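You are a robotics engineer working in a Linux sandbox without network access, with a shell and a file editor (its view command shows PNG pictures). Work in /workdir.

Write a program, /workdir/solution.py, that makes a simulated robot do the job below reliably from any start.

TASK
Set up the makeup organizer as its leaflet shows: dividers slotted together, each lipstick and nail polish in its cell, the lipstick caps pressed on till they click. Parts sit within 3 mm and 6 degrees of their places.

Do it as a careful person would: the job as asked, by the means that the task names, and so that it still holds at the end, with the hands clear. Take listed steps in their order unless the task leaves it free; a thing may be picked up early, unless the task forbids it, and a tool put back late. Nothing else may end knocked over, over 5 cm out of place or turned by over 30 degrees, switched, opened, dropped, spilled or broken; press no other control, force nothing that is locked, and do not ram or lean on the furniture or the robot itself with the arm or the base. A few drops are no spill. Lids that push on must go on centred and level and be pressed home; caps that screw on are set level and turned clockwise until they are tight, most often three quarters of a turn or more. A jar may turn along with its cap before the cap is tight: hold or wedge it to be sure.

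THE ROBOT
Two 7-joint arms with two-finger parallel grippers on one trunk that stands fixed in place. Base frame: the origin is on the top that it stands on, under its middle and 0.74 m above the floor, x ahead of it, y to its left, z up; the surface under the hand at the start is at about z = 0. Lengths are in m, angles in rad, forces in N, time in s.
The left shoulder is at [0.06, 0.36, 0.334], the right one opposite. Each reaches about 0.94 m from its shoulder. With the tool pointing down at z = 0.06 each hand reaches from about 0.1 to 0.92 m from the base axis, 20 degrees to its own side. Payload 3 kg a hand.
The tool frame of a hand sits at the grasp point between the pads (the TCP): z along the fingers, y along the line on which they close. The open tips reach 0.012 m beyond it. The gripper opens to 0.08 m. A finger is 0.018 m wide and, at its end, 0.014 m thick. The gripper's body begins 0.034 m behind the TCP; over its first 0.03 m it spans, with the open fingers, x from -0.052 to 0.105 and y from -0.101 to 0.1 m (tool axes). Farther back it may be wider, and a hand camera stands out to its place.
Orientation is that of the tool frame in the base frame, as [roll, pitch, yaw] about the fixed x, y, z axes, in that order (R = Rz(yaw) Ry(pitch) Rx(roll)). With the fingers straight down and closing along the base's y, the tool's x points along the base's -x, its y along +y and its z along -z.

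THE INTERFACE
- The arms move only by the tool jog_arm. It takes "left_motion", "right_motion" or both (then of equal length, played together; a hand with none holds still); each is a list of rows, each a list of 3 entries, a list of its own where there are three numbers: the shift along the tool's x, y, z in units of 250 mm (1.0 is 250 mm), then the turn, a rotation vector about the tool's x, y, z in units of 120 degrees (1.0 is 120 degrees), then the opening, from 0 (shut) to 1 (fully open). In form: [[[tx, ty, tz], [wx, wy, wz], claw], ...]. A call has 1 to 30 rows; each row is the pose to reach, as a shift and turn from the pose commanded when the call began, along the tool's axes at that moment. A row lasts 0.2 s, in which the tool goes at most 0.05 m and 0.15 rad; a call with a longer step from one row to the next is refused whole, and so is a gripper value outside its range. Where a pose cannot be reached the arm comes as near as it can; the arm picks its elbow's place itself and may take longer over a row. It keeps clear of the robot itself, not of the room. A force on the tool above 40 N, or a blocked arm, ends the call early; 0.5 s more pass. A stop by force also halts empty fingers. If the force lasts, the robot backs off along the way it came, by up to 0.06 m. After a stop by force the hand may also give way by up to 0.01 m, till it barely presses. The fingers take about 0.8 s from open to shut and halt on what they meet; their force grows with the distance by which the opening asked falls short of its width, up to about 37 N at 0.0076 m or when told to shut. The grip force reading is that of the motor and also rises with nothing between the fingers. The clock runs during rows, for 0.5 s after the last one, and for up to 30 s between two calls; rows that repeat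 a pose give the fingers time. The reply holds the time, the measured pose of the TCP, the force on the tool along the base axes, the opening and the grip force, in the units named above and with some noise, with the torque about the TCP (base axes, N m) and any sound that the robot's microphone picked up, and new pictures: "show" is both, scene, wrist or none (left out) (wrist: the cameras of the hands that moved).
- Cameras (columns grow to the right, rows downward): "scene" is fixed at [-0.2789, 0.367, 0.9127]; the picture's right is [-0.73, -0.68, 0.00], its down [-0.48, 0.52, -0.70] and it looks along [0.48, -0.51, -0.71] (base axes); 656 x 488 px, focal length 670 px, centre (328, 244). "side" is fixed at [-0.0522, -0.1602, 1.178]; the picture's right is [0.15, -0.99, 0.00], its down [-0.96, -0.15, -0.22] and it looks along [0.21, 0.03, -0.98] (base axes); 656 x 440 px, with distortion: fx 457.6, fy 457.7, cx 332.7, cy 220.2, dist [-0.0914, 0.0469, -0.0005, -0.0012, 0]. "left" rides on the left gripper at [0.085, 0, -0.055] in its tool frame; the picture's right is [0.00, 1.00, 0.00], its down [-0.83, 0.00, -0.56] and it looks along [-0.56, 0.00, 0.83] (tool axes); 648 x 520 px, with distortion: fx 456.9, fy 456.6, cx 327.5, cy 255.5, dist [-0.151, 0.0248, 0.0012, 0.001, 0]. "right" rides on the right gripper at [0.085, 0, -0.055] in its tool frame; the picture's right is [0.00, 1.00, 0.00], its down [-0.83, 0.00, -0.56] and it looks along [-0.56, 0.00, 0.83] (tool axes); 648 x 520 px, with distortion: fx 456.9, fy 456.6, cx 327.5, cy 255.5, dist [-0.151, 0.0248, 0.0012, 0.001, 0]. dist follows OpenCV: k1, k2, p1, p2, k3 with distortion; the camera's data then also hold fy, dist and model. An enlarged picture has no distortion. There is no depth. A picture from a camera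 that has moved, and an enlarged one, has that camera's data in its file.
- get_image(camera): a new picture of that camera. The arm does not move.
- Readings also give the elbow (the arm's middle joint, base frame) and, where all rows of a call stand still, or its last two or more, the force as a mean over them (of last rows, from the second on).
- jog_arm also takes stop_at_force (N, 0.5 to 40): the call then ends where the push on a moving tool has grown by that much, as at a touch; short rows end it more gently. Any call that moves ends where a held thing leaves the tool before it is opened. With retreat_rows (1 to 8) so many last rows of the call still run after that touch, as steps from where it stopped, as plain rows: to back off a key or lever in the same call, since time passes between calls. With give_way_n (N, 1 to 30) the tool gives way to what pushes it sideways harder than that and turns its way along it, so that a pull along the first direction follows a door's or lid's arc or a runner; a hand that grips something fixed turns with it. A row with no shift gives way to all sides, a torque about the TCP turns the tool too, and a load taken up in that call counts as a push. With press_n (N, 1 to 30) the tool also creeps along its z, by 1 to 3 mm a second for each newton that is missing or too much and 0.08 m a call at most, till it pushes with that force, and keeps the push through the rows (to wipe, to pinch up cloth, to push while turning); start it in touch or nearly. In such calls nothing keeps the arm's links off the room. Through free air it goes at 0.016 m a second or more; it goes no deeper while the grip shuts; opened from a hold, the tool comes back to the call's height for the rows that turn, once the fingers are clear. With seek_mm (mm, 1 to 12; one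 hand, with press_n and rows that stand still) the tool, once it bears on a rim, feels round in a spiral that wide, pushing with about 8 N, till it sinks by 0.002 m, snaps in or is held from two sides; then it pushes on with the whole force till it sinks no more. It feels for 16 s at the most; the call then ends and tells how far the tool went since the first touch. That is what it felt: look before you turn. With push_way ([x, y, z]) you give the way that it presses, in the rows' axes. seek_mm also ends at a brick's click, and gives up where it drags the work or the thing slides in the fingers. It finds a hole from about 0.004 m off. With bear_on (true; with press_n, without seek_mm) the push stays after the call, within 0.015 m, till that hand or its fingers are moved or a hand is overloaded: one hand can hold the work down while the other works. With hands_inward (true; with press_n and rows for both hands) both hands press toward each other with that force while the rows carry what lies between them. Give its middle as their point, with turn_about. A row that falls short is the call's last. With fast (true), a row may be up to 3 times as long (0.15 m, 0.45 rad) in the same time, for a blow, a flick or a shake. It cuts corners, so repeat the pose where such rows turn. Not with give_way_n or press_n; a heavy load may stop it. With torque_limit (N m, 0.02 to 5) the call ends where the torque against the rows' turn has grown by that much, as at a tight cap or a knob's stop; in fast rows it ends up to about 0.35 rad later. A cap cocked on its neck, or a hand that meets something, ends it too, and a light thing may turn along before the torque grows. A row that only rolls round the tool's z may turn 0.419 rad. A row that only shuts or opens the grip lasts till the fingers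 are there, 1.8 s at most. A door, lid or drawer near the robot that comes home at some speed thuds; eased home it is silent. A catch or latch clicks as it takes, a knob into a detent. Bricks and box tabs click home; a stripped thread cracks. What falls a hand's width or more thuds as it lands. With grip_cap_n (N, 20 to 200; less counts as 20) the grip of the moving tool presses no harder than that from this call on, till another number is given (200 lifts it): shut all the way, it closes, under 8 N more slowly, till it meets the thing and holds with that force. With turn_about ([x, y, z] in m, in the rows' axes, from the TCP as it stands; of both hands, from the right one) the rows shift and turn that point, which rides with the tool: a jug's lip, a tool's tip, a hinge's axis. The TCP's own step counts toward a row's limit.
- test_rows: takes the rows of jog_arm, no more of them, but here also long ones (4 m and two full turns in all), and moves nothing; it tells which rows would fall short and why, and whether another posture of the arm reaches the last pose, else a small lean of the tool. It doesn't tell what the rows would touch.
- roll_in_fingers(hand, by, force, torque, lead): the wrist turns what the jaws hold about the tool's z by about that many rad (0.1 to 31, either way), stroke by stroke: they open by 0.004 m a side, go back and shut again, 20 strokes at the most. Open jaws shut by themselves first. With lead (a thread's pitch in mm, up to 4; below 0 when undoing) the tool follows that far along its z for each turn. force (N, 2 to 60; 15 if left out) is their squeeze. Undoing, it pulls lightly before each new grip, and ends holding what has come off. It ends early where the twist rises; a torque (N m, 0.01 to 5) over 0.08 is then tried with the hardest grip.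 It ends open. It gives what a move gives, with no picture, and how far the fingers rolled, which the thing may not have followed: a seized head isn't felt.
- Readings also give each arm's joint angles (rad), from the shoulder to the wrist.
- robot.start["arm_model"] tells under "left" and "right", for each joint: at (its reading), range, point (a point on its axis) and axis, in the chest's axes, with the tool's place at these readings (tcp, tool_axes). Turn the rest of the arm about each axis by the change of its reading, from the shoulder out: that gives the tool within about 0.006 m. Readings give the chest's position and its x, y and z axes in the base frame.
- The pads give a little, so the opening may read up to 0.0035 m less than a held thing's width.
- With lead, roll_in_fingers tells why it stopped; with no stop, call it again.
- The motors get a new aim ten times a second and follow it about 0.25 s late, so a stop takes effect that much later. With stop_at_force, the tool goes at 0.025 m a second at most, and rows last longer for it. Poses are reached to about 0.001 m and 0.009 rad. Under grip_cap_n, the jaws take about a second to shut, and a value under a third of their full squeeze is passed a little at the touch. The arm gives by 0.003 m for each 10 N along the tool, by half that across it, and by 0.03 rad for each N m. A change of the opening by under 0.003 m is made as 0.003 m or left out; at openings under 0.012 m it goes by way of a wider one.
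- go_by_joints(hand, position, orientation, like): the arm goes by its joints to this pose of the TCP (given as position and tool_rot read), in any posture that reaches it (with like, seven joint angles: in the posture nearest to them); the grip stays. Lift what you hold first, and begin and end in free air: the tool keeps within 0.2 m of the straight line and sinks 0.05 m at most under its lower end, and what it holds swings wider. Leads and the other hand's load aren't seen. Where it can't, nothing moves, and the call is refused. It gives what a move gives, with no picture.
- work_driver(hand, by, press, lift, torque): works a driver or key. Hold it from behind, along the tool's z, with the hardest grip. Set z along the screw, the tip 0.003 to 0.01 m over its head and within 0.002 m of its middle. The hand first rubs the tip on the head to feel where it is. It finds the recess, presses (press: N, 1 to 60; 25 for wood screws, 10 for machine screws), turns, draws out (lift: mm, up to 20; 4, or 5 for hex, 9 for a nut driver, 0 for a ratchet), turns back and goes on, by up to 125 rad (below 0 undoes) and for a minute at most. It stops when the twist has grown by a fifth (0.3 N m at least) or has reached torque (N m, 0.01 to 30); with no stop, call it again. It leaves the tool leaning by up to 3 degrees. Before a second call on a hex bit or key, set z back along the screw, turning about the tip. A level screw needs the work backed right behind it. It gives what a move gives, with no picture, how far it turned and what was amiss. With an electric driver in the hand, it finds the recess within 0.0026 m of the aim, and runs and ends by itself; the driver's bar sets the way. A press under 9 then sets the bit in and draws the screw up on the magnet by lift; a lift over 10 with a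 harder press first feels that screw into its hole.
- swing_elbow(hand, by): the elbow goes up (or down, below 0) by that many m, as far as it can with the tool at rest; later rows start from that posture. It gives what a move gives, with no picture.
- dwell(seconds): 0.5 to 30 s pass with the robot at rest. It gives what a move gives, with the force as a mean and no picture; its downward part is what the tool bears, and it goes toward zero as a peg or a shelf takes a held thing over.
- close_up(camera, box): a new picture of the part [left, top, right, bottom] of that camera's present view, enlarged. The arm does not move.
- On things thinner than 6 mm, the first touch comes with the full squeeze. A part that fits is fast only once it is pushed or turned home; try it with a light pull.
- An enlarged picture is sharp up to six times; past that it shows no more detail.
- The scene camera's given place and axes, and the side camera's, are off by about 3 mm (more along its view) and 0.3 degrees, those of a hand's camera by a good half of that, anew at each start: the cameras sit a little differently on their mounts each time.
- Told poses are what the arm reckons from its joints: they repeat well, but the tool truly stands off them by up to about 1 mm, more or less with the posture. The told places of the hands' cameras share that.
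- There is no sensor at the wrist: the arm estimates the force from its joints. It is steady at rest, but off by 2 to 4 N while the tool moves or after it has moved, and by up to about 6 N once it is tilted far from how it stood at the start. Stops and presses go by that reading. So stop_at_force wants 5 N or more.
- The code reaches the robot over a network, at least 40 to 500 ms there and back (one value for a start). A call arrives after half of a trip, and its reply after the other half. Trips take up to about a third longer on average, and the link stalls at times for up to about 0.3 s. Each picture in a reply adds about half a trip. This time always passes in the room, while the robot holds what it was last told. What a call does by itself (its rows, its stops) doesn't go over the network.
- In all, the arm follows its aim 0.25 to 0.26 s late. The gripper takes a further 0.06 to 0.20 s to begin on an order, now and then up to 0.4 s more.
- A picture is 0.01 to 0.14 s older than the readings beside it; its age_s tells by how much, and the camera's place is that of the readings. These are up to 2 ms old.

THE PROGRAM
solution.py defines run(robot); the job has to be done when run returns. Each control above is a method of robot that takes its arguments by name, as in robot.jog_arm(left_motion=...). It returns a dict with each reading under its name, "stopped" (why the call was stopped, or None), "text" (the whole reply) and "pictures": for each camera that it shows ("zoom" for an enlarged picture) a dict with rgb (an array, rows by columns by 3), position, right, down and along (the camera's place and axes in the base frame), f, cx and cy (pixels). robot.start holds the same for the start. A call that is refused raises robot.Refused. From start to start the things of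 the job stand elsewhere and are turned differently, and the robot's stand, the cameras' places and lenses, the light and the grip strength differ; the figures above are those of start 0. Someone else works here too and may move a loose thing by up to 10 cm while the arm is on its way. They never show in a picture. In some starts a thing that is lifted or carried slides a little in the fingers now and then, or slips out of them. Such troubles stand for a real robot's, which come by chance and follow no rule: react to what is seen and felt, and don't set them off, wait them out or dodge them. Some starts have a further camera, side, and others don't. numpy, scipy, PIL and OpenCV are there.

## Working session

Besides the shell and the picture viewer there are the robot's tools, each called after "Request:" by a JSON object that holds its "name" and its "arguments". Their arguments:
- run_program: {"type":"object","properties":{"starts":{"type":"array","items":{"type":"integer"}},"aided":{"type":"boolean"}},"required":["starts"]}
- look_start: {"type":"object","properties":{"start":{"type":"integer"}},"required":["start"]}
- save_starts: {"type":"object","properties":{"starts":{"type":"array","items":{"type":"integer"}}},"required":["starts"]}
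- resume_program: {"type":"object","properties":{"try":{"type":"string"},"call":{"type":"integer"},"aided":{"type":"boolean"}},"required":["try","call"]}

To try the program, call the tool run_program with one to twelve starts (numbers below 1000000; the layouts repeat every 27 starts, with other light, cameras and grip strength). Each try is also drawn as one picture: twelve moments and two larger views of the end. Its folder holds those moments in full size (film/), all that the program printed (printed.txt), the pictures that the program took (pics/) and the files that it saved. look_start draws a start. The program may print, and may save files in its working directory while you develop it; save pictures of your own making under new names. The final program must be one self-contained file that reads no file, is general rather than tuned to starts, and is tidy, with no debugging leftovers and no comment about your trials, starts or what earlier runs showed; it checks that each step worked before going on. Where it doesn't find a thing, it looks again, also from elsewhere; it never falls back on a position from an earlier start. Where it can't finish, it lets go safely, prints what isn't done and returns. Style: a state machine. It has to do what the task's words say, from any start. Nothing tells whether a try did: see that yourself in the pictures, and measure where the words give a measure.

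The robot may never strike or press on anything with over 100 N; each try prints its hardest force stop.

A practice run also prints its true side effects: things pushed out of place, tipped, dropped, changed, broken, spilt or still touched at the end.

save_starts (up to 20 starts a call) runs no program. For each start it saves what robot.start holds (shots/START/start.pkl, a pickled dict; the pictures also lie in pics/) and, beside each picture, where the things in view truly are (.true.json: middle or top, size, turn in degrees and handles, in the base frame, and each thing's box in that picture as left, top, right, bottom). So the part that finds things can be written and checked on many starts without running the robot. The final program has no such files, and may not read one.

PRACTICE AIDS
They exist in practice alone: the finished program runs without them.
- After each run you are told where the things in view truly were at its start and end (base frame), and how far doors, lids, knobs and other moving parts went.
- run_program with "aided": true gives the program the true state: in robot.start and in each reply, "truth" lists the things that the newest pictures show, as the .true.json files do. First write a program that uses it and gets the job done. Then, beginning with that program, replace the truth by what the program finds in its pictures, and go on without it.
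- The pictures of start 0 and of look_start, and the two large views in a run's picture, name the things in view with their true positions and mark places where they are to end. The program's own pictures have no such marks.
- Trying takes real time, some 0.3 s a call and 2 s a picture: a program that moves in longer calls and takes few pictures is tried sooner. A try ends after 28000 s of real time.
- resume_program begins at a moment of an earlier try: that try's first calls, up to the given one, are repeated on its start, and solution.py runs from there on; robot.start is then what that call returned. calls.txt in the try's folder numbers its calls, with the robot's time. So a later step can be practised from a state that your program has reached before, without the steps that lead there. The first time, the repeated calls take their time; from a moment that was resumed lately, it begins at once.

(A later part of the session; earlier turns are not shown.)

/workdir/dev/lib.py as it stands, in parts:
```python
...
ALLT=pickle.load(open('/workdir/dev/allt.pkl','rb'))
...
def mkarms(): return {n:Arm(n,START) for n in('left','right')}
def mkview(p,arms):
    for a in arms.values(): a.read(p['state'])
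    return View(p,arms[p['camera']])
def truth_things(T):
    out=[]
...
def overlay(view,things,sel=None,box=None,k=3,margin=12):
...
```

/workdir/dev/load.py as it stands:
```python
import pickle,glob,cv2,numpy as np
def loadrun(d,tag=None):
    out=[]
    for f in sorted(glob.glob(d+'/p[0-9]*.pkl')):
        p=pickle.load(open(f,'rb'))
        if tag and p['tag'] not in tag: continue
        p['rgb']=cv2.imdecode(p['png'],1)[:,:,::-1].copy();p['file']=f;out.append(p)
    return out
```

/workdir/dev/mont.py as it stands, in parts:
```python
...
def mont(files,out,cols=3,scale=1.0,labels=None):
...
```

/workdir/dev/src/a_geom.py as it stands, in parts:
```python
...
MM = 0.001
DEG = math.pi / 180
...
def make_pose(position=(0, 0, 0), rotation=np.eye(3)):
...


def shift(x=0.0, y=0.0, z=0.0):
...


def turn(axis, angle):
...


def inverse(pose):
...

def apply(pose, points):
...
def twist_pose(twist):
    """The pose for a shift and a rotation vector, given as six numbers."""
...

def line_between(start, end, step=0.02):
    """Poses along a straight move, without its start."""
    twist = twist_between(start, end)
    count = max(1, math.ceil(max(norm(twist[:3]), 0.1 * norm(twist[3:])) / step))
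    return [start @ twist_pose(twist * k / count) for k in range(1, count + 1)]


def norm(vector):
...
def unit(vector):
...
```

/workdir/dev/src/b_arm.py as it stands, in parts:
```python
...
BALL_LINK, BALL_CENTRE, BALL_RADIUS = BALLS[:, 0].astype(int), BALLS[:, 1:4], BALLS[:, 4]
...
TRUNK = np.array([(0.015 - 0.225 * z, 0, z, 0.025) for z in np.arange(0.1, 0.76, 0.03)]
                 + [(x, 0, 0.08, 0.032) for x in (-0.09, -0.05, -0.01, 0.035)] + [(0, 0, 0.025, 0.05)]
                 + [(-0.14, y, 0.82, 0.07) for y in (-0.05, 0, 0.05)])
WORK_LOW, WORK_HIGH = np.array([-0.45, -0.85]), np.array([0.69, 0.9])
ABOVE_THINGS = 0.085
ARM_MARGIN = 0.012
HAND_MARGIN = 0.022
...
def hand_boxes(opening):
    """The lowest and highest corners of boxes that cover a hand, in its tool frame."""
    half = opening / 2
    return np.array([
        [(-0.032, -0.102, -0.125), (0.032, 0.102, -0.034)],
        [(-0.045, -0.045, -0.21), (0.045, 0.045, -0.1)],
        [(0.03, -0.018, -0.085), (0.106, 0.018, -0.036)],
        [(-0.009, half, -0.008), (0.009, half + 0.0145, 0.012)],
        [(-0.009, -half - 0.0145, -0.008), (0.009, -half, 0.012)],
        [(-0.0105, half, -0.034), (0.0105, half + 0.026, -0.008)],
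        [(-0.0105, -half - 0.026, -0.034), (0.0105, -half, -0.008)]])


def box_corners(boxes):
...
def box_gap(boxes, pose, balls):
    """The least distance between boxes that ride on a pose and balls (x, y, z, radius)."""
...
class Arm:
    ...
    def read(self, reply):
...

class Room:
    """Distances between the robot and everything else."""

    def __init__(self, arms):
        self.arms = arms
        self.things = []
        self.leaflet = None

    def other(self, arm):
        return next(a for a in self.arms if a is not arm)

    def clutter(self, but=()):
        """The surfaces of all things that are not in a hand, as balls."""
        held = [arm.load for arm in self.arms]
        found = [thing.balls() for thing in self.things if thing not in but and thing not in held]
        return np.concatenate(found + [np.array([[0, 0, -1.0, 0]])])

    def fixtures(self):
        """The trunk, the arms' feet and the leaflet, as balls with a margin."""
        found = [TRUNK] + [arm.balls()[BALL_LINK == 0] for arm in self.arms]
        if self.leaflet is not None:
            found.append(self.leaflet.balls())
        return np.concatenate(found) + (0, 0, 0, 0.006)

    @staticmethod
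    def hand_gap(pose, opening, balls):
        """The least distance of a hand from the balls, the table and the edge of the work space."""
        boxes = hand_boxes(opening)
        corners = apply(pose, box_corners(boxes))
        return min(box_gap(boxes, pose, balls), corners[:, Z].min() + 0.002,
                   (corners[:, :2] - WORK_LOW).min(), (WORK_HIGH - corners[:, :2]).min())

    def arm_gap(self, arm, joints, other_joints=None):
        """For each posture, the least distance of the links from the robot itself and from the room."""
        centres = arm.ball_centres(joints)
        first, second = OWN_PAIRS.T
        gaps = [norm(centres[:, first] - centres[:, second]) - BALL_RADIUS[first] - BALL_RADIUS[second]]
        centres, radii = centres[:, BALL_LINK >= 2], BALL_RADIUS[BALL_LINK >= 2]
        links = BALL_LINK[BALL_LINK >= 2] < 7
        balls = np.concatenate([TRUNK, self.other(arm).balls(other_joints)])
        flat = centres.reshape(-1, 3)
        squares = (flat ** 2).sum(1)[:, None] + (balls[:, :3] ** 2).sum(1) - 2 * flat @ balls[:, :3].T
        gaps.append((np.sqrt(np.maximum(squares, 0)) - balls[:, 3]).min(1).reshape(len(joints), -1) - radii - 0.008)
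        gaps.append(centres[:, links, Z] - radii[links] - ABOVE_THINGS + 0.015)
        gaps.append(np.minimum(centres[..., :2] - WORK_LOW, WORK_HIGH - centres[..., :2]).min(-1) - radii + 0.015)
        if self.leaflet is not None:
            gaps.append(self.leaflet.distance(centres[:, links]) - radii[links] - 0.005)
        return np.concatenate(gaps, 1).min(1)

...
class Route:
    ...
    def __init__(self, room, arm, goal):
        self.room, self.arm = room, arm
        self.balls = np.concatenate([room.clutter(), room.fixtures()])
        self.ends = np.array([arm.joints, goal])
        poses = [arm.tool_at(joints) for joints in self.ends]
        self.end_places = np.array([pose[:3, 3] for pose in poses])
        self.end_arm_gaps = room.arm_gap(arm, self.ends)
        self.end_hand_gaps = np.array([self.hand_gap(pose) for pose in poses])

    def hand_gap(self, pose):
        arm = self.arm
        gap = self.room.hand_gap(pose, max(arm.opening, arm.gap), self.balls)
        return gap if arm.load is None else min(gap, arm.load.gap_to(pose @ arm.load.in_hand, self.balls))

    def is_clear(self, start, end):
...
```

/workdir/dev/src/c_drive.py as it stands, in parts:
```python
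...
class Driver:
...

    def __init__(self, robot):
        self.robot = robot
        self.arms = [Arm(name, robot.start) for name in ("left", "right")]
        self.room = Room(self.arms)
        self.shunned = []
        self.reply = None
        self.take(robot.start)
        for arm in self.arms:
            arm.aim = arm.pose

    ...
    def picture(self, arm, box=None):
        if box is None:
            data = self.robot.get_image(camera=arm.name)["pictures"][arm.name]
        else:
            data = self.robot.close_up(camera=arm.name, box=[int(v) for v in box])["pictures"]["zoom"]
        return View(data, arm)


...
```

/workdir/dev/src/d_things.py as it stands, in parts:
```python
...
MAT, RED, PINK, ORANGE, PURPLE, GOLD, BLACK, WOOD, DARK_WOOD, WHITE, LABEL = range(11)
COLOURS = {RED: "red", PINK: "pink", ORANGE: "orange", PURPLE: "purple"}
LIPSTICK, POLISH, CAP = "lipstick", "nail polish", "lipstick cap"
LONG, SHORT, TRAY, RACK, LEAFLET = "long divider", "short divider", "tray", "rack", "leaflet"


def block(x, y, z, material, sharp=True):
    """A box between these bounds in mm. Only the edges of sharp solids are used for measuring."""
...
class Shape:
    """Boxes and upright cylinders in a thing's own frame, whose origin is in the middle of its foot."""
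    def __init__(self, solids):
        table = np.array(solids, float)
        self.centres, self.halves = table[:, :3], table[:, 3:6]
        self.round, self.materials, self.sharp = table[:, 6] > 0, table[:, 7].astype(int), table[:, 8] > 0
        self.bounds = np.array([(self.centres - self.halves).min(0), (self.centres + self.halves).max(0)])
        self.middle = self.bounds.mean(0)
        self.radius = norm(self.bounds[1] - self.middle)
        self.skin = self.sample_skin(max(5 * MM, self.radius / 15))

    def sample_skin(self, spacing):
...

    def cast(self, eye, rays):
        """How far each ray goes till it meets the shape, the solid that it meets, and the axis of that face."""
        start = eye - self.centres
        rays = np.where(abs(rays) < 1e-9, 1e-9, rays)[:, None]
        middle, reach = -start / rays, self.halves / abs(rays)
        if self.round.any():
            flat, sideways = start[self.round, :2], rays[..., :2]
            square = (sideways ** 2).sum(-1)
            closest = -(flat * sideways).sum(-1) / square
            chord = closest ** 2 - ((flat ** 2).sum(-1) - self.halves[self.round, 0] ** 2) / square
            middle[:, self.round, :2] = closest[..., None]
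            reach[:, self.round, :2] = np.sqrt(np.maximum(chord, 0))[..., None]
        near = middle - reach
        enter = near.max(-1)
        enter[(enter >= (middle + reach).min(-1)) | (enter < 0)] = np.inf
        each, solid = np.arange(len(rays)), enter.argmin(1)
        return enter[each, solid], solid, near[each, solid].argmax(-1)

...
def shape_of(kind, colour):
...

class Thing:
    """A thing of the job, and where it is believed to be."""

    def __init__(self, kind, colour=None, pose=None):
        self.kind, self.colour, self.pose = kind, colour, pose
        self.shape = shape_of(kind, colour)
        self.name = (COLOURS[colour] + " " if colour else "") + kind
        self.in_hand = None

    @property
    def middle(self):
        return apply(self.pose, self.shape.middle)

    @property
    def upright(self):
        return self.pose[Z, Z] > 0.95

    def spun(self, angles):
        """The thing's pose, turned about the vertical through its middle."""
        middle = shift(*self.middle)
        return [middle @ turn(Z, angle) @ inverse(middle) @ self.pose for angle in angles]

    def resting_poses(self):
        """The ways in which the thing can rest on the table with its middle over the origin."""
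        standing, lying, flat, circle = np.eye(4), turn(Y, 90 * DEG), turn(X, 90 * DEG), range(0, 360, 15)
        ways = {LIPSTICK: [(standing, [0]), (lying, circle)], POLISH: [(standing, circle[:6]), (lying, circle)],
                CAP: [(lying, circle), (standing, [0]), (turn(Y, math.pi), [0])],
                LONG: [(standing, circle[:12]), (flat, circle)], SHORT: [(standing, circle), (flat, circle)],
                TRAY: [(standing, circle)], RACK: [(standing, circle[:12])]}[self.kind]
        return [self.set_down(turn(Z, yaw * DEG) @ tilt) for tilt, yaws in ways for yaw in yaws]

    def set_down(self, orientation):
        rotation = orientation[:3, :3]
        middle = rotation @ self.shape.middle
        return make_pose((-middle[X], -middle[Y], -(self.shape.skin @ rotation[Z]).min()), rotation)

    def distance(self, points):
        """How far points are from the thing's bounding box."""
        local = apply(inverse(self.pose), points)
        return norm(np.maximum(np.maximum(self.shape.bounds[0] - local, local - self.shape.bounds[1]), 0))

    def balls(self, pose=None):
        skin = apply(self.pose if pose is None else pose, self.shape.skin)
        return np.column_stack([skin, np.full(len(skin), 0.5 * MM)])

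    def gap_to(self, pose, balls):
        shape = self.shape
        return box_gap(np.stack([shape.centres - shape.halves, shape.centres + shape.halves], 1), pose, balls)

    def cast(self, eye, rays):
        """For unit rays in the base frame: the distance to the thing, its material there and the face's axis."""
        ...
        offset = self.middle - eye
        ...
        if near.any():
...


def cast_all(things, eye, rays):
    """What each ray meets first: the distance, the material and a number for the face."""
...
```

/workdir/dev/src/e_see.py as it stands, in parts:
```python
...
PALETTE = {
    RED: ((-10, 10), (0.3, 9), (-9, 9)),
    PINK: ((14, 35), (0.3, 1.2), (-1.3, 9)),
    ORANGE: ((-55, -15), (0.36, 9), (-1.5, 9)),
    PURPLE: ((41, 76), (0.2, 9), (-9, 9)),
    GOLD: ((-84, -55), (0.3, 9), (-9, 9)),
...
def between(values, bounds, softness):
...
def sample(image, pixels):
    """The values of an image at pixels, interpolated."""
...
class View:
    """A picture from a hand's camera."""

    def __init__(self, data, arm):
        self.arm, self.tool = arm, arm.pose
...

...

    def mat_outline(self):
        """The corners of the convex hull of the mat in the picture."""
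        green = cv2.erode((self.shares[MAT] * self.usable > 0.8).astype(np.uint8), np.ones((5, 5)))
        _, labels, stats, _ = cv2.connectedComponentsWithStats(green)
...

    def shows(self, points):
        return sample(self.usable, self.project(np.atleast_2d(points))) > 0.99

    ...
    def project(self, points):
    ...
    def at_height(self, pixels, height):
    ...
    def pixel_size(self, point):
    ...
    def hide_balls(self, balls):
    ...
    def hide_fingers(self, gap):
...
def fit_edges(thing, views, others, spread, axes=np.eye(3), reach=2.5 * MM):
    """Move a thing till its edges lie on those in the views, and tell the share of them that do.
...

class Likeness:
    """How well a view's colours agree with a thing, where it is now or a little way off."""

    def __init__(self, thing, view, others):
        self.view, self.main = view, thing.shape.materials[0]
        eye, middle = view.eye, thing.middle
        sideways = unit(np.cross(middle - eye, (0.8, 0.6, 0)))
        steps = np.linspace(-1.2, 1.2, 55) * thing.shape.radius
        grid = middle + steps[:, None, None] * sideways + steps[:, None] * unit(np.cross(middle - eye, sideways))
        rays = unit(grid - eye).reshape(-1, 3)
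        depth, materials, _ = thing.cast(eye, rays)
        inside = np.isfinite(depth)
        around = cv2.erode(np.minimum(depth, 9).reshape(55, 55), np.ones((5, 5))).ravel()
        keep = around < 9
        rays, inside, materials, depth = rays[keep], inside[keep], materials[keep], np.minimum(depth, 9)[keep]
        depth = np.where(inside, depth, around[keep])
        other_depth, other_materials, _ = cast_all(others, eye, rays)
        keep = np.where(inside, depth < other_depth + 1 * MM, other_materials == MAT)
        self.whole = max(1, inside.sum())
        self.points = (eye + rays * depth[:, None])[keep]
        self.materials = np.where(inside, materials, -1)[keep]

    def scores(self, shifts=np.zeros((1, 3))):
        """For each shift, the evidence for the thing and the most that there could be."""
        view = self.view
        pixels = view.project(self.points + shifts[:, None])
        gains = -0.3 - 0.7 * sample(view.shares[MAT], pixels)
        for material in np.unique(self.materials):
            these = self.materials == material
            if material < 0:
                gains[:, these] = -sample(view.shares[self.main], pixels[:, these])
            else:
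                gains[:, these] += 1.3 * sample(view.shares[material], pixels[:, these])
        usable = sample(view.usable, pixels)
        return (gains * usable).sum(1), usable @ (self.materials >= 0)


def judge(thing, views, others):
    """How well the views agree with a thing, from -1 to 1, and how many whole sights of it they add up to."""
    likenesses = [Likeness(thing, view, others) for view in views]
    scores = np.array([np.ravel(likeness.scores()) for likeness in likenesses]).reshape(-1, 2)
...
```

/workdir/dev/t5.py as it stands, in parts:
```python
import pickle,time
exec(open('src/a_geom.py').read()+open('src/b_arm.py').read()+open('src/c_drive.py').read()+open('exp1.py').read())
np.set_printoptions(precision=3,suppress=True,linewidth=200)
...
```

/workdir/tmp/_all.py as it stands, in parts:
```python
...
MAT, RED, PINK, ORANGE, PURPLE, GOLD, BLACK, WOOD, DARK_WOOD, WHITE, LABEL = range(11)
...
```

View /workdir/tmp/m.png

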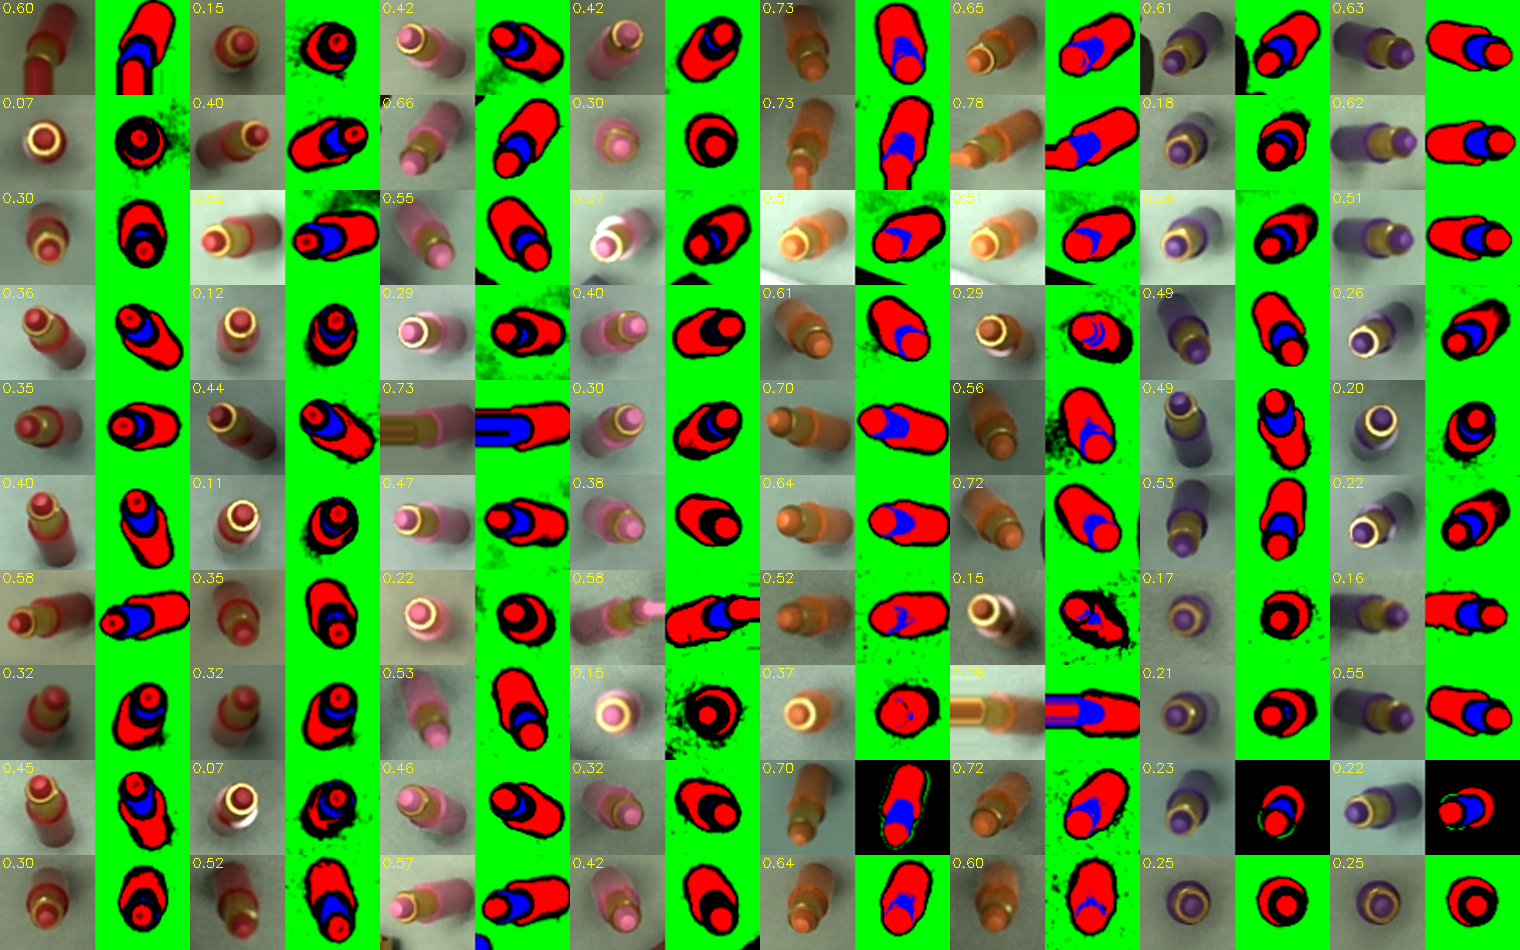

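```bash
cd /workdir/dev; cp -r src src_old; python3 - <<'E'
import re
def sub(f,a,b,n=1):
    s=open(f).read(); assert s.count(a)>=1,(f,a); open(f,'w').write(s.replace(a,b) if n==0 else s.replace(a,b,n))
f='src/a_geom.py'
sub(f,'''def line_between(''','''def adjoint(pose):
    """The matrix that takes a small twist from a pose's own axes to those in which the pose is given."""
    rotation = pose[:3, :3]
    return np.block([[rotation, np.cross(pose[:3, 3], rotation.T).T], [np.zeros((3, 3)), rotation]])


def above(pose, height):
    return shift(z=height) @ pose


def line_between(''')
f='src/b_arm.py'
sub(f,'''        [(0.03, -0.018, -0.085), (0.106, 0.018, -0.036)],
''','''        [(-0.052, -0.05, -0.1), (-0.03, 0.05, -0.043)],
        [(0.03, -0.018, -0.09), (0.09, 0.018, -0.046)],
        [(0.09, -0.018, -0.09), (0.104, 0.018, -0.055)],
''')
sub(f,'''ABOVE_THINGS = 0.085
''','''ABOVE_THINGS, ABOVE_LEAFLET = 0.07, 0.27
''')
s=open(f).read()
a=s.index('class Room:'); b=s.index('    def arm_gap(')
s=s[:a]+'''class Room:
    """Distances between the robot and everything else."""

    def __init__(self, arms, table):
        self.arms, self.table = arms, table

    def other(self, arm):
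        return next(a for a in self.arms if a is not arm)

    @property
    def floor(self):
        """How low a hand may go: it stays high until the leaflet has been found."""
        return ABOVE_LEAFLET if self.table.leaflet.pose is None else 0.0

    def obstacles(self, *but):
        """The trunk, the arms' feet and the surfaces of all things that are not in a hand, as balls."""
        fixed = np.concatenate([TRUNK] + [arm.balls()[BALL_LINK == 0] for arm in self.arms]) + (0, 0, 0, 6 * MM)
        return np.concatenate([fixed] + [thing.balls() for thing in self.table.known(*but)
                                         if thing.base not in self.arms])

    def hand_gap(self, pose, opening, balls):
        """The least distance of a hand from the balls and the edge of the work space."""
        boxes = hand_boxes(opening)
        corners = apply(pose, box_corners(boxes))
        return min(box_gap(boxes, pose, balls), (corners[:, :2] - WORK_LOW).min(), (WORK_HIGH - corners[:, :2]).min())

    def hand_height(self, pose, opening):
        return apply(pose, box_corners(hand_boxes(opening)))[:, Z].min() - self.floor

'''+s[b:]
s=s.replace("radii[links] - ABOVE_THINGS + 0.015)","radii[links] - max(ABOVE_THINGS, self.floor))")
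s=s.replace('''        if self.leaflet is not None:
            gaps.append(self.leaflet.distance(''','''        if self.table.leaflet.pose is not None:
            gaps.append(self.table.leaflet.distance(''')
s=s.replace("self.balls = np.concatenate([room.clutter(), room.fixtures()])","self.balls = room.obstacles()")
s=s.replace('''        arm = self.arm
        gap = self.room.hand_gap(pose, max(arm.opening, arm.gap), self.balls)
        return gap if arm.load is None else min(gap, arm.load.gap_to(pose @ arm.load.in_hand, self.balls))
''','''        load, opening = self.arm.load, max(self.arm.opening, self.arm.gap)
        gap = min(self.room.hand_gap(pose, opening, self.balls), self.room.hand_height(pose, opening) - 0.03)
        return gap if load is None else min(gap, load.gap_to(pose @ load.local, self.balls))
''')
open(f,'w').write(s)

f='src/d_things.py'
s=open(f).read()
s=s.replace('''        table = np.array(solids, float)
''','''        self.solids = table = np.array(solids, float)
''')
s=s.replace('''        self.skin = self.sample_skin(max(5 * MM, self.radius / 15))
''','''        self.spacing = max(5 * MM, self.radius / 15)
        self.skin = self.sample_skin(self.spacing)
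''')
a=s.index('class Thing:'); b=s.index('    def gap_to(')
s=s[:a]+'''class Thing:
    """A thing of the job, and where it is believed to be.

    Its base is what it moves with: the tray, the rack, an arm, or None for the table. Its local pose is
    given in the base's frame, and is None while the thing is lost.
    """

    def __init__(self, kind, colour=None):
        self.kind, self.colour = kind, colour
        self.shape = shape_of(kind, colour)
        self.name = (COLOURS[colour] + " " if colour else "") + kind
        self.base = self.local = self.last_seen = None
        self.clicked = False

    @property
    def pose(self):
        if self.base is None or self.local is None:
            return self.local
        return None if self.base.pose is None else self.base.pose @ self.local

    @pose.setter
    def pose(self, pose):
        self.local = pose if self.base is None else inverse(self.base.pose) @ pose

    def put_on(self, base, pose):
        self.base = base
        self.pose = pose

    def lose(self):
        self.last_seen = self.pose
        self.base = self.local = None
        self.clicked = False

    @property
    def middle(self):
        return apply(self.pose, self.shape.middle)

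    @property
    def is_round(self):
        return self.kind in (LIPSTICK, CAP)

    @property
    def stands(self):
        return abs(self.pose[Z, Z]) > 0.95

    def spun(self, degrees):
        """The thing's pose, turned about the vertical through its middle."""
        middle = shift(*self.middle)
        return [middle @ turn(Z, angle * DEG) @ inverse(middle) @ self.pose for angle in degrees]

    def resting_poses(self):
        """For each way in which the thing can rest on the table, the usual first: its poses over the origin."""
        standing, lying, flat, circle = np.eye(4), turn(Y, 90 * DEG), turn(X, 90 * DEG), range(0, 360, 15)
        ways = {LIPSTICK: [(standing, [0]), (lying, circle)], POLISH: [(standing, circle[:6]), (lying, circle)],
                CAP: [(lying, circle), (standing, [0]), (turn(Y, math.pi), [0])],
                LONG: [(standing, circle[:12]), (flat, circle)],
                SHORT: [(standing, circle), (flat, circle), (inverse(flat), circle)],
                TRAY: [(standing, circle)], RACK: [(standing, circle)]}[self.kind]
        return [[self.set_down(turn(Z, yaw * DEG) @ tilt) for yaw in yaws] for tilt, yaws in ways]

    def set_down(self, orientation):
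        rotation = orientation[:3, :3]
        middle = rotation @ self.shape.middle
        return make_pose((-middle[X], -middle[Y], -self.shape.lowest(rotation)), rotation)

    def level(self):
        """Take the last traces of tilt and height out of the pose of a thing that nearly rests on its base."""
        up = self.local[Z, :3]
        axis = abs(up).argmax()
        rest = unit(up * (1, 1, 0)) if self.is_round and axis != Z else np.eye(3)[axis] * np.sign(up[axis])
        if self.kind == LEAFLET or up @ rest < math.cos(5 * DEG):
            return
        middle = shift(*self.shape.middle)
        local = self.local @ middle @ twist_pose(np.r_[0, 0, 0, np.cross(rest, up)]) @ inverse(middle)
        lift = local[Z, 3] + self.shape.lowest(local[:3, :3]) - (0 if self.base is None else SEAT[self.base.kind])
        if abs(lift) < 2.5 * MM:
            self.local = above(local, -lift)

    def with_riders(self, riders):
        """A stand-in that has the shape of this thing together with those that sit square on it."""
        whole, solids = Thing(self.kind), [self.shape.solids]
        for rider in riders:
            its, rotation = rider.shape.solids.copy(), np.eye(3) if rider.is_round else rider.local[:3, :3]
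            its[:, :3], its[:, 3:6] = apply(rider.local, its[:, :3]), its[:, 3:6] @ abs(rotation).T
            solids.append(its)
        whole.shape = Shape(np.concatenate(solids))
        return whole

    def distance(self, points):
        """How far points are from the thing's bounding box."""
        local = apply(inverse(self.pose), points)
        return norm(np.maximum(np.maximum(self.shape.bounds[0] - local, local - self.shape.bounds[1]), 0))

    def balls(self):
        skin = apply(self.pose, self.shape.skin)
        return np.column_stack([skin, np.full(len(skin), max(0.3 * MM, self.shape.spacing - 6.5 * MM))])

'''+s[b:]
s=s.replace('''    def cast(self, eye, rays):
        """How far each ray''','''    def lowest(self, rotation):
        """The height of the shape's lowest point over its origin when it is turned so."""
        reach = self.halves * abs(rotation[Z])
        sideways = np.where(self.round, norm(reach[:, :2]), reach[:, :2].sum(1))
        return (self.centres @ rotation[Z] - sideways - reach[:, Z]).min()

    def cast(self, eye, rays):
        """How far each ray''')
s=s.replace('''"tray", "rack", "leaflet"
''','''"tray", "rack", "leaflet"
SEAT = {TRAY: 10.3 * MM, RACK: 8 * MM}
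''')
open(f,'w').write(s)

f='src/e_see.py'
s=open(f).read()
a=s.index('    def __init__(self, data, arm):'); b=s.index('    def mat_outline(')
s=s[:a]+'''    def __init__(self, data, arm, robot_balls):
        self.arm, self.tool = arm, arm.pose
        axes = Rotation.from_matrix(np.column_stack([data["right"], data["down"], data["along"]])).as_matrix()
        self.told = make_pose(data["position"], axes)
        self.focal = np.array([data["f"], data.get("fy") or data["f"]])
        self.centre = np.array([data["cx"], data["cy"]])
        self.distortion = np.zeros(5) if data.get("dist") is None else np.array(data["dist"], float)
        smooth = cv2.GaussianBlur(np.ascontiguousarray(data["rgb"]).astype(np.float32), (0, 0), 0.7) + 8
        light = smooth.mean(2, keepdims=True)
        self.tones = np.sqrt(np.concatenate([light, 9 * smooth * 80 / light], 2))
        self.usable = np.zeros(smooth.shape[:2], np.float32)
        self.usable[3:-3, 3:-3] = 1
        self.hide_fingers(arm.gap)
        self.hide_balls(robot_balls)
        self.shares = self.sort_colours(np.log(smooth))

    def mat_tint(self, tints):
        """The mat's colour in this picture. A camera learns it from the table just in front of the robot."""
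        rows, columns = np.nonzero(self.usable[::6, ::6])
        few = tints[6 * rows, 6 * columns]
        if self.arm.mat_tint is None:
            ground = self.at_height(6 * np.column_stack([columns, rows]), 0)
            self.arm.mat_tint = np.median(few[(abs(ground[:, X] - 0.27) < 0.17) & (abs(ground[:, Y]) < 0.6)], 0)
        green = few[norm(few[:, :2] - self.arm.mat_tint[:2]) < 0.04]
        return np.median(green, 0) if len(green) > 200 else self.arm.mat_tint

    def sort_colours(self, logs):
        """For each material, from 0 to 255, whether a pixel has its colour."""
        tints = np.dstack([logs[..., 0] - logs[..., 1], logs[..., 2] - logs[..., 1], logs.mean(2)])
        red, blue, light = cv2.split(tints - self.mat_tint(tints))
        hue, saturation = np.degrees(np.arctan2(blue, red)), np.hypot(red, blue)
        shares = {material: between(hue, hues, 5) * between(saturation, strengths, 0.04) * between(light, lights, 0.2)
                  for material, (hues, strengths, lights) in PALETTE.items()}
        shares[MAT] = between(saturation, (-9, 0.05), 0.03) * between(light, (-1.1, 9), 0.3)
        return {material: (255 * share * self.usable).astype(np.uint8) for material, share in shares.items()}

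    def share(self, material, pixels):
        return sample(self.shares[material], pixels) / np.float32(255)

'''+s[b:]
s=s.replace("(self.shares[MAT] * self.usable > 0.8)","(self.shares[MAT] > 200)")
a=s.index('class Likeness:')
s=s[:a]+'''class Likeness:
    """How much better a view's colours agree with a thing than with what lies behind it."""

    def __init__(self, thing, view, others, grid):
        self.view, self.main = view, thing.shape.materials[0]
        eye, middle = view.eye, thing.middle
        sideways = unit(np.cross(middle - eye, (0.8, 0.6, 0)))
        steps = np.linspace(-1.2, 1.2, grid) * thing.shape.radius
        points = middle + steps[:, None, None] * sideways + steps[:, None] * unit(np.cross(middle - eye, sideways))
        rays = unit(points - eye).reshape(-1, 3)
        depth, materials, _ = thing.cast(eye, rays)
        inside = np.isfinite(depth)
        around = cv2.erode(np.minimum(depth, 9).reshape(grid, grid), np.ones((grid // 20 * 2 + 1,) * 2)).ravel()
        keep = around < 9
        rays, inside, materials = rays[keep], inside[keep], materials[keep]
        depth = np.where(inside, depth[keep], around[keep])
        depth_behind, behind, _ = cast_all(others, eye, rays)
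        keep = np.where(inside, (depth < depth_behind + 1 * MM) & (behind != materials), behind == MAT)
        self.whole = max(1, inside.sum())
        self.points = (eye + rays * depth[:, None])[keep]
        self.materials, self.behind = np.where(inside, materials, -1)[keep], behind[keep]

    def scores(self, shifts=np.zeros((1, 3))):
        """For each shift of the thing, the evidence for it and the most that there could be."""
        view = self.view
        pixels = view.project(self.points + shifts[:, None])
        usable = sample(view.usable, pixels)
        evidence = np.zeros(len(shifts))
        for material, behind in set(zip(self.materials, self.behind)):
            these = (self.materials == material) & (self.behind == behind)
            if material < 0:
                evidence -= view.share(self.main, pixels[:, these]).sum(1)
            else:
                own = view.share(material, pixels[:, these])
                bare = np.maximum(view.share(MAT, pixels[:, these]), view.share(behind, pixels[:, these]))
                evidence += (0.1 * usable[:, these] + 0.9 * own - 1.1 * (1 - own) * bare).sum(1)
        return evidence, usable @ (self.materials >= 0)


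def judge(thing, views, others):
    """How well the views agree with a thing, from -1 to 1, and how many whole sights of it they add up to."""
    likenesses = [Likeness(thing, view, others, 51) for view in views]
    scores = np.array([np.ravel(likeness.scores()) for likeness in likenesses]).reshape(-1, 2)
    return (scores[:, 0].sum() / max(1, scores[:, 1].sum()),
            sum(most / likeness.whole for (_, most), likeness in zip(scores, likenesses)))


def match_colours(thing, views, others, poses, reach, count=4, grid=41):
    """Put a thing at the best of these poses, each tried with shifts along the table."""
    steps = np.linspace(-reach, reach, 2 * count + 1)
    shifts = np.array([(x, y, 0) for x in steps for y in steps])
    best = (-np.inf, thing.pose)
    for thing.pose in poses:
        scores = sum(Likeness(thing, view, others, grid).scores(shifts)[0] for view in views) - norm(shifts)
        if scores.max() > best[0]:
            best = (scores.max(), shift(*shifts[scores.argmax()]) @ thing.pose)
    thing.pose = best[1]
'''
open(f,'w').write(s)
E
cat > src/f_find.py <<'E'


# ---------------------------------------------------------------- finding the things

ON_TABLE = (4 * MM, 4 * MM, 0.6 * MM, 0.2 * DEG, 0.2 * DEG, 4 * DEG)
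CLEAR_LIKENESS, FAIR_LIKENESS, POOR_LIKENESS = 0.6, 0.33, 0.1
RACK_SLOTS = [shift(y=y * MM, z=SEAT[RACK]) for y in (60, 20, -20, -60)]


class Table:
    """Everything on the table, kept up to date with the pictures."""

    def __init__(self):
        self.leaflet, self.tray, self.rack = Thing(LEAFLET), Thing(TRAY), Thing(RACK)
        dividers = [Thing(LONG), Thing(SHORT), Thing(SHORT), Thing(SHORT)]
        for divider, slot in zip(dividers, RACK_SLOTS):
            divider.base, divider.local = self.rack, slot
        self.parts = dividers + [Thing(kind, None if kind == CAP else colour)
                                 for kind in (POLISH, LIPSTICK, CAP) for colour in COLOURS]
        self.things = [self.leaflet, self.tray, self.rack] + self.parts

    def known(self, *but):
        return [thing for thing in self.things if thing.pose is not None and thing not in but]

    def lost(self):
        return [thing for thing in self.things if thing.local is None]

    def riders(self, base):
        return [thing for thing in self.parts if thing.base is base]

    def update(self, views):
        """Check all that is believed against new views, and look for what is lost or has come into view."""
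        unseen = [thing for thing in self.things
                  if thing.pose is not None and not isinstance(thing.base, Arm) and not self.review(thing, views)]
        for thing in self.things:
            if thing.local is None and self.find(thing, views):
                for rider in self.riders(thing):
                    self.review(rider, views)
        for thing in unseen:
            if thing.base is None and thing in self.parts:
                self.find_moved(thing, views)

    def review(self, thing, views):
        """Follow a thing that is not quite where it was, or give it up for lost. Tells whether it was in view."""
        views = [view for view in views if view.shows(apply(thing.pose, thing.shape.skin[::7])).any()]
        likeness, sights = judge(thing, views, self.known(thing))
        if sights < 0.4:
            return False
        if likeness < FAIR_LIKENESS:
            believed = thing.pose
            better, sights = self.settle(thing, views, 8 * MM)
            if better < max(FAIR_LIKENESS, likeness + 0.15) or sights < 0.4:
                thing.pose = believed
                if likeness < POOR_LIKENESS:
                    thing.lose()
        return True

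    def measure(self, thing, views):
        """Measure a thing that rests near its believed pose. Tells the share of its edges that were found."""
        thing.level()
        return fit_edges(thing, views, self.known(thing), ON_TABLE, reach=max(2.5 * MM, 0.04 * thing.shape.radius))

    def settle(self, thing, views, reach):
        """Measure a thing that may be some way from its believed pose, and judge the result."""
        others = self.known(thing)
        spins = [0] if thing.is_round and thing.stands else [0, -4, 4, -8, 8]
        match_colours(thing, views[:3], others, thing.spun(spins), reach)
        self.measure(thing, views)
        return judge(thing, views, others)

    def find(self, thing, views):
        if thing is self.leaflet:
            return self.find_leaflet(views)
        whole = thing.with_riders(self.riders(thing)) if self.riders(thing) else thing
        thing.pose = self.search(whole, views, self.patches(thing, views), FAIR_LIKENESS)
        return thing.pose is not None

    def find_moved(self, thing, views):
        believed = thing.pose
        patches = [patch for patch in self.patches(thing, views) if norm(patch[0] - thing.middle) < 0.13]
        thing.pose = None
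        found = self.search(thing, views, patches, 0.5)
        thing.pose = believed if found is None else found

    def find_leaflet(self, views):
        leaflet = self.leaflet
        leaflet.pose = shift(0.5, 0, 0) @ turn(Y, 30 * DEG)
        for reach, count, turns in ((0.3, 12, (-10, 0, 10)), (0.03, 5, range(-9, 10, 3)), (0.006, 3, (-1, 0, 1))):
            match_colours(leaflet, views, [], leaflet.spun(turns), reach, count, 25)
        fit_edges(leaflet, views, [], ON_TABLE, reach=8 * MM)
        likeness, sights = judge(leaflet, views, [])
        if likeness < FAIR_LIKENESS or sights < 0.3:
            leaflet.pose = None
        return leaflet.pose is not None

    def patches(self, thing, views):
        """Places on the mat with a thing's colour and no known thing to account for it, the widest first."""
        material, stride, found = WOOD if thing is self.rack else thing.shape.materials[0], 3, []
        alike = [other for other in self.known() if other.kind in (LEAFLET, RACK, LONG, SHORT)
                 or material in other.shape.materials or material == WOOD]
        for view in views:
            coloured = view.shares[material][::stride, ::stride] > 128
            mask = np.zeros(coloured.shape, np.uint8)
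            rows, columns = np.nonzero(coloured & (view.mat_hull[::stride, ::stride] > 0))
            pixels = np.column_stack([columns, rows]) * stride
            for offset in ((0, 0), (4, 4), (-4, -4), (4, -4), (-4, 4)):
                pixels = pixels[cast_all(alike, view.eye, view.rays(pixels + offset))[1] == MAT]
            mask[pixels[:, 1] // stride, pixels[:, 0] // stride] = 1
            bridge = np.ones((13, 13) if thing is self.rack else (3, 3))
            _, labels, _, centres = cv2.connectedComponentsWithStats(cv2.morphologyEx(mask, cv2.MORPH_CLOSE, bridge))
            places = view.at_height(centres[1:] * stride, min(thing.shape.middle[Z], 0.025))
            areas = np.bincount(labels[mask > 0], minlength=len(centres))[1:] * (stride * view.pixel_size(places)) ** 2
            found += [(area, place, view) for area, place in zip(areas, places) if area > 0.04 * thing.shape.radius ** 2]
        return [patch[1:] for patch in sorted(found, key=lambda patch: -patch[0])]

    def search(self, thing, views, patches, least):
        """The pose near one of the patches at which the thing agrees best with the views, or None."""
        others, radius = self.known(), thing.shape.radius
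        best = (least, None)
        for poses, (place, view) in itertools.product(thing.resting_poses(), patches[:5]):
            showing = [view] + [other for other in views if other is not view and other.shows(place)[0]]
            match_colours(thing, showing[:2], others, [shift(*place[:2]) @ pose for pose in poses],
                          0.55 * radius, 6, 25 if radius < 0.06 else 41)
            likeness, sights = self.settle(thing, showing, 0.12 * radius)
            if likeness > best[0] and sights > 0.55:
                best = (likeness, thing.pose)
                if likeness > CLEAR_LIKENESS and not (thing.kind == CAP and thing.stands):
                    break
        thing.pose = None
        return best[1]
E
python3 - <<'E'
f='/workdir/dev/src/e_see.py'
s=open(f).read()
a=s.index('    def mat_outline('); b=s.index('    def shows(')
s=s[:a]+'''    @functools.cached_property
    def mat_hull(self):
        """Which pixels lie within the convex hull of the mat."""
        green = cv2.erode((self.shares[MAT] > 200).astype(np.uint8), np.ones((5, 5)))
        _, labels, stats, _ = cv2.connectedComponentsWithStats(green)
        hull = ((stats[:, cv2.CC_STAT_AREA] > 1500)[labels] & (green > 0)).astype(np.uint8)
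        return cv2.fillConvexPoly(hull, cv2.convexHull(cv2.findNonZero(hull)), 1) if hull.any() else hull

'''+s[b:]
open(f,'w').write(s)
f='/workdir/dev/src/c_drive.py'
s=open(f).read()
s=s.replace("def __init__(self, robot):","def __init__(self, robot, table):").replace("Room(self.arms)","Room(self.arms, table)")
s=s.replace("        return View(data, arm)\n","        return View(data, arm, np.concatenate([TRUNK, arm.balls()[BALL_LINK <= 1], self.room.other(arm).balls()]))\n")
open(f,'w').write(s)
f='/workdir/dev/lib.py'
s=open(f).read()
s=s.replace("    return View(p,arms[p['camera']])\n","""    a=arms[p['camera']]; o=[b for b in arms.values() if b is not a][0]
    v=View(p,a,np.concatenate([TRUNK,a.balls()[BALL_LINK<=1],o.balls()])); v.rgb=p['rgb']; v.size=np.array(v.rgb.shape[1::-1]); return v
""")
open(f,'w').write(s)
E
cat > t11.py <<'E'
from lib import *
import sys
ims=[]
R=[('006',1),('006',8),('006',17),('006',6)]+[('008',s) for s in (2,6,12,20,24,25)]
if len(sys.argv)>1: R=[r for r in R if str(r[1]) in sys.argv]
for run,st in R:
    arms=mkarms(); vs=[mkview(p,arms) for p in loadrun('../runs/%s_start%d'%(run,st),['survey'])]
    T=Table(); t=time.time(); T.update(vs); t=time.time()-t; tr=truth_things(ALLT[st%27]); out=[]
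    for th in T.things:
        if th.pose is None: out.append(th.name+' MISSING'); continue
        l,s=judge(th,vs,T.known(th)); c=[u for u in tr if u.name==th.name]
        e=min([norm(u.middle-th.middle) for u in c]+[9])*1e3
        out.append('%s %.2f'%(th.kind[:1]+th.kind[-1],l)+('' if e<4 or not c else ' e%.0f'%e)+('' if th.stands==(th.kind not in (CAP,LEAFLET)) else ' POSE'))
    print(st,'%.1fs'%t,', '.join(out))
    if len(sys.argv)>1: ims+=[overlay(v,T.known(),box=(0,0,648,520),k=1) for v in vs]
if ims: mont(ims,'../tmp/m.png',3,1)
E
python3 t11.py
```

```text
1 7.7s lt 0.84, ty 0.93, rk 0.83, lr 0.61, short divider MISSING, sr 0.17, sr 0.43, nh 0.73, nh 0.71, nh 0.61, nh 0.65, lk 0.52, lk 0.57, lk 0.64, lk 0.62, lp 0.84, lp 0.77, lp 0.81 e171, lp 0.83
8 7.2s lt 0.85, ty 0.93, rk 0.82, lr 0.58, sr 0.17, sr 0.43, sr 0.56, nh 0.74, nh 0.68, nh 0.75, nh 0.80, lk 0.53, lk 0.58, lk 0.70, lk 0.48, lp 0.71, lp 0.80, lp 0.80 e76, lp 0.88 e4
17 8.9s lt 0.84, ty 0.93, rk 0.69, lr 0.49, sr 0.12, sr 0.25, sr 0.67, nh 0.76, nh 0.75, nh 0.75, nh 0.70, lk 0.52, lk 0.48, lk 0.51, lk 0.49, lp 0.87, lp 0.78 e68, lp 0.75, lp 0.87
6 7.5s lt 0.81, ty 0.93, rk 0.87, lr 0.75, sr 0.52, sr 0.32, sr 0.43, nh 0.73, nh 0.59, nh 0.63, nh 0.68, lk 0.54 e4, lk 0.53, lk 0.64 e4, lk 0.49, lp 0.73, lp 0.73 e5, lp 0.80, lp 0.75 e53
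2 5.8s lt 0.83, ty 0.94, rk 0.72, lr 0.34, sr 0.19, sr 0.32, sr 0.46, nh 0.66, nh 0.79 e4, nh 0.85, nh 0.77, lk 0.56 e5, lk 0.67, lk 0.69, lk 0.54 e5, lp 0.80, lp 0.86 e4, lp 0.81 e101, lp 0.77
6 16.6s lt 0.85, ty 0.94, rk 0.86, lr 0.64, short divider MISSING, short divider MISSING, sr 0.43, nh 0.74, nh 0.57 e5, nh 0.57, nh 0.61, lk 0.49 e4, lk 0.60, lk 0.61, lk 0.44, lp 0.72 e53, lp 0.68, lp 0.72, lp 0.74 e4
12 18.0s lt 0.82, ty 0.92, rk 0.79, lr 0.66, short divider MISSING, short divider MISSING, short divider MISSING, nh 0.58 e4, nh 0.59, nh 0.74, nh 0.68 e5, lk 0.54, lk 0.58 e5, lk 0.52 e6, lk 0.45 e6, lp 0.78, lp 0.71, lp 0.75 e126, lp 0.88
20 5.5s lt 0.82, ty 0.93, rk 0.69, lr 0.30, sr 0.35, sr 0.38, sr 0.45, nh 0.65, nh 0.69, nh 0.65, nh 0.69, lk 0.52, lk 0.60, lk 0.69, lk 0.54, lp 0.82, lp 0.84 e127, lp 0.82, lp 0.76
24 10.7s lt 0.81, ty 0.95, rk 0.70, lr 0.40, short divider MISSING, sr 0.51, sr 0.54, nh 0.65, nh 0.72, nh 0.64, nh 0.75, lk 0.51 e4, lk 0.52, lk 0.73, lk 0.53, lp 0.76, lp 0.82, lp 0.85, lp 0.80 e161
25 14.0s lt 0.81, ty 0.87, rk 0.84, lr 0.72, sr 0.18, short divider MISSING, short divider MISSING, nh 0.65, nh 0.78, nh 0.60, nh 0.72, lk 0.55, lk 0.58, lk 0.74, lk 0.66, lp 0.77 e221, lp 0.88, lp 0.78, lp 0.81
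```

```bash
cd /workdir/dev; python3 - <<'E'
f='/workdir/dev/src/e_see.py'
s=open(f).read()
a=s.index('def judge('); b=s.index('def match_colours(')
s=s[:a]+'''def judge(thing, views, others):
    """How well the views agree with a thing, from -1 to 1, and how many whole sights of it they add up to."""
    evidence = possible = sights = 0
    for view in views:
        likeness = Likeness(thing, view, others, 51)
        scores, most = likeness.scores(shift_grid(2.5 * view.pixel_size(thing.middle), 1))
        best = scores.argmax()
        evidence, possible, sights = evidence + scores[best], possible + most[best], sights + most[best] / likeness.whole
    return evidence / max(1, possible), sights


def shift_grid(reach, count):
    steps = np.linspace(-reach, reach, 2 * count + 1)
    return np.array([(x, y, 0) for x in steps for y in steps])


'''+s[b:]
s=s.replace('''    steps = np.linspace(-reach, reach, 2 * count + 1)
    shifts = np.array([(x, y, 0) for x in steps for y in steps])
    best =''','''    shifts = shift_grid(reach, count)
    best =''')
open(f,'w').write(s)
E
python3 t11.py | cut -c1-150; cat > t13.py <<'E'
from lib import *
import sys
ims=[]
for run,st in [('006',1),('008',6),('008',12),('008',25)]:
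    arms=mkarms(); vs=[mkview(p,arms) for p in loadrun('../runs/%s_start%d'%(run,st),['survey'])]
    th=truth_things(ALLT[st])[2]
    v=[v for v in vs if v.shows(th.middle)[0]][0]; c=v.project(th.middle)
    im=cv2.getRectSubPix(v.rgb,(220,220),tuple(c.astype(float)))[:,:,::-1]
    sh=np.dstack([cv2.getRectSubPix(v.shares[m],(220,220),tuple(c.astype(float))) for m in (DARK_WOOD,MAT,WOOD)])
    ims.append(cv2.resize(np.vstack([np.clip(im*1.6,0,255),sh]).astype(np.uint8),None,fx=1.6,fy=1.6))
cv2.imwrite('../tmp/m.png',np.hstack(ims))
E
python3 t13.py
```

```text
1 7.7s lt 0.84, ty 0.94, rk 0.84, lr 0.61, short divider MISSING, sr 0.25, sr 0.43, nh 0.76, nh 0.74, nh 0.76, nh 0.72, lk 0.58, lk 0.57, lk 0.73, lk 
8 7.5s lt 0.85, ty 0.96, rk 0.86, lr 0.58, sr 0.19, sr 0.44, sr 0.59, nh 0.76, nh 0.71, nh 0.78, nh 0.80, lk 0.56, lk 0.65, lk 0.72, lk 0.53, lp 0.80,
17 9.1s lt 0.84, ty 0.95, rk 0.69, lr 0.49, sr 0.12, sr 0.31, sr 0.67, nh 0.81, nh 0.76, nh 0.75, nh 0.77, lk 0.58, lk 0.55, lk 0.70, lk 0.51, lp 0.87
6 8.3s lt 0.82, ty 0.94, rk 0.87, lr 0.76, sr 0.52, sr 0.41, sr 0.49, nh 0.80, nh 0.67, nh 0.69, nh 0.73, lk 0.57 e4, lk 0.53, lk 0.66 e4, lk 0.54, lp
2 6.4s lt 0.84, ty 0.94, rk 0.74, lr 0.47, sr 0.25, sr 0.32, sr 0.49, nh 0.67, nh 0.82 e4, nh 0.85, nh 0.76, lk 0.58 e5, lk 0.67, lk 0.73, lk 0.54 e5,
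6 15.1s lt 0.87, ty 0.95, rk 0.86, lr 0.64, short divider MISSING, short divider MISSING, sr 0.49, nh 0.79, nh 0.63 e5, nh 0.59, nh 0.71, lk 0.52 e4, 
12 13.7s lt 0.84, ty 0.92, rk 0.82, lr 0.69, short divider MISSING, short divider MISSING, sr 0.13, nh 0.65 e4, nh 0.67, nh 0.78, nh 0.73 e5, lk 0.54,
20 6.5s lt 0.83, ty 0.93, rk 0.70, lr 0.34, sr 0.35, sr 0.38, sr 0.45, nh 0.62, nh 0.69, nh 0.65, nh 0.69, lk 0.52, lk 0.59, lk 0.69, lk 0.54, lp 0.81
24 8.1s lt 0.83, ty 0.94, rk 0.72, lr 0.42, sr 0.12, sr 0.52, sr 0.54, nh 0.67, nh 0.74, nh 0.64, nh 0.76, lk 0.51 e4, lk 0.54, lk 0.77, lk 0.53, lp 0
25 13.4s lt 0.82, ty 0.90, rk 0.84, lr 0.80, sr 0.18, short divider MISSING, short divider MISSING, nh 0.65, nh 0.78, nh 0.61, nh 0.74, lk 0.55, lk 0.
```

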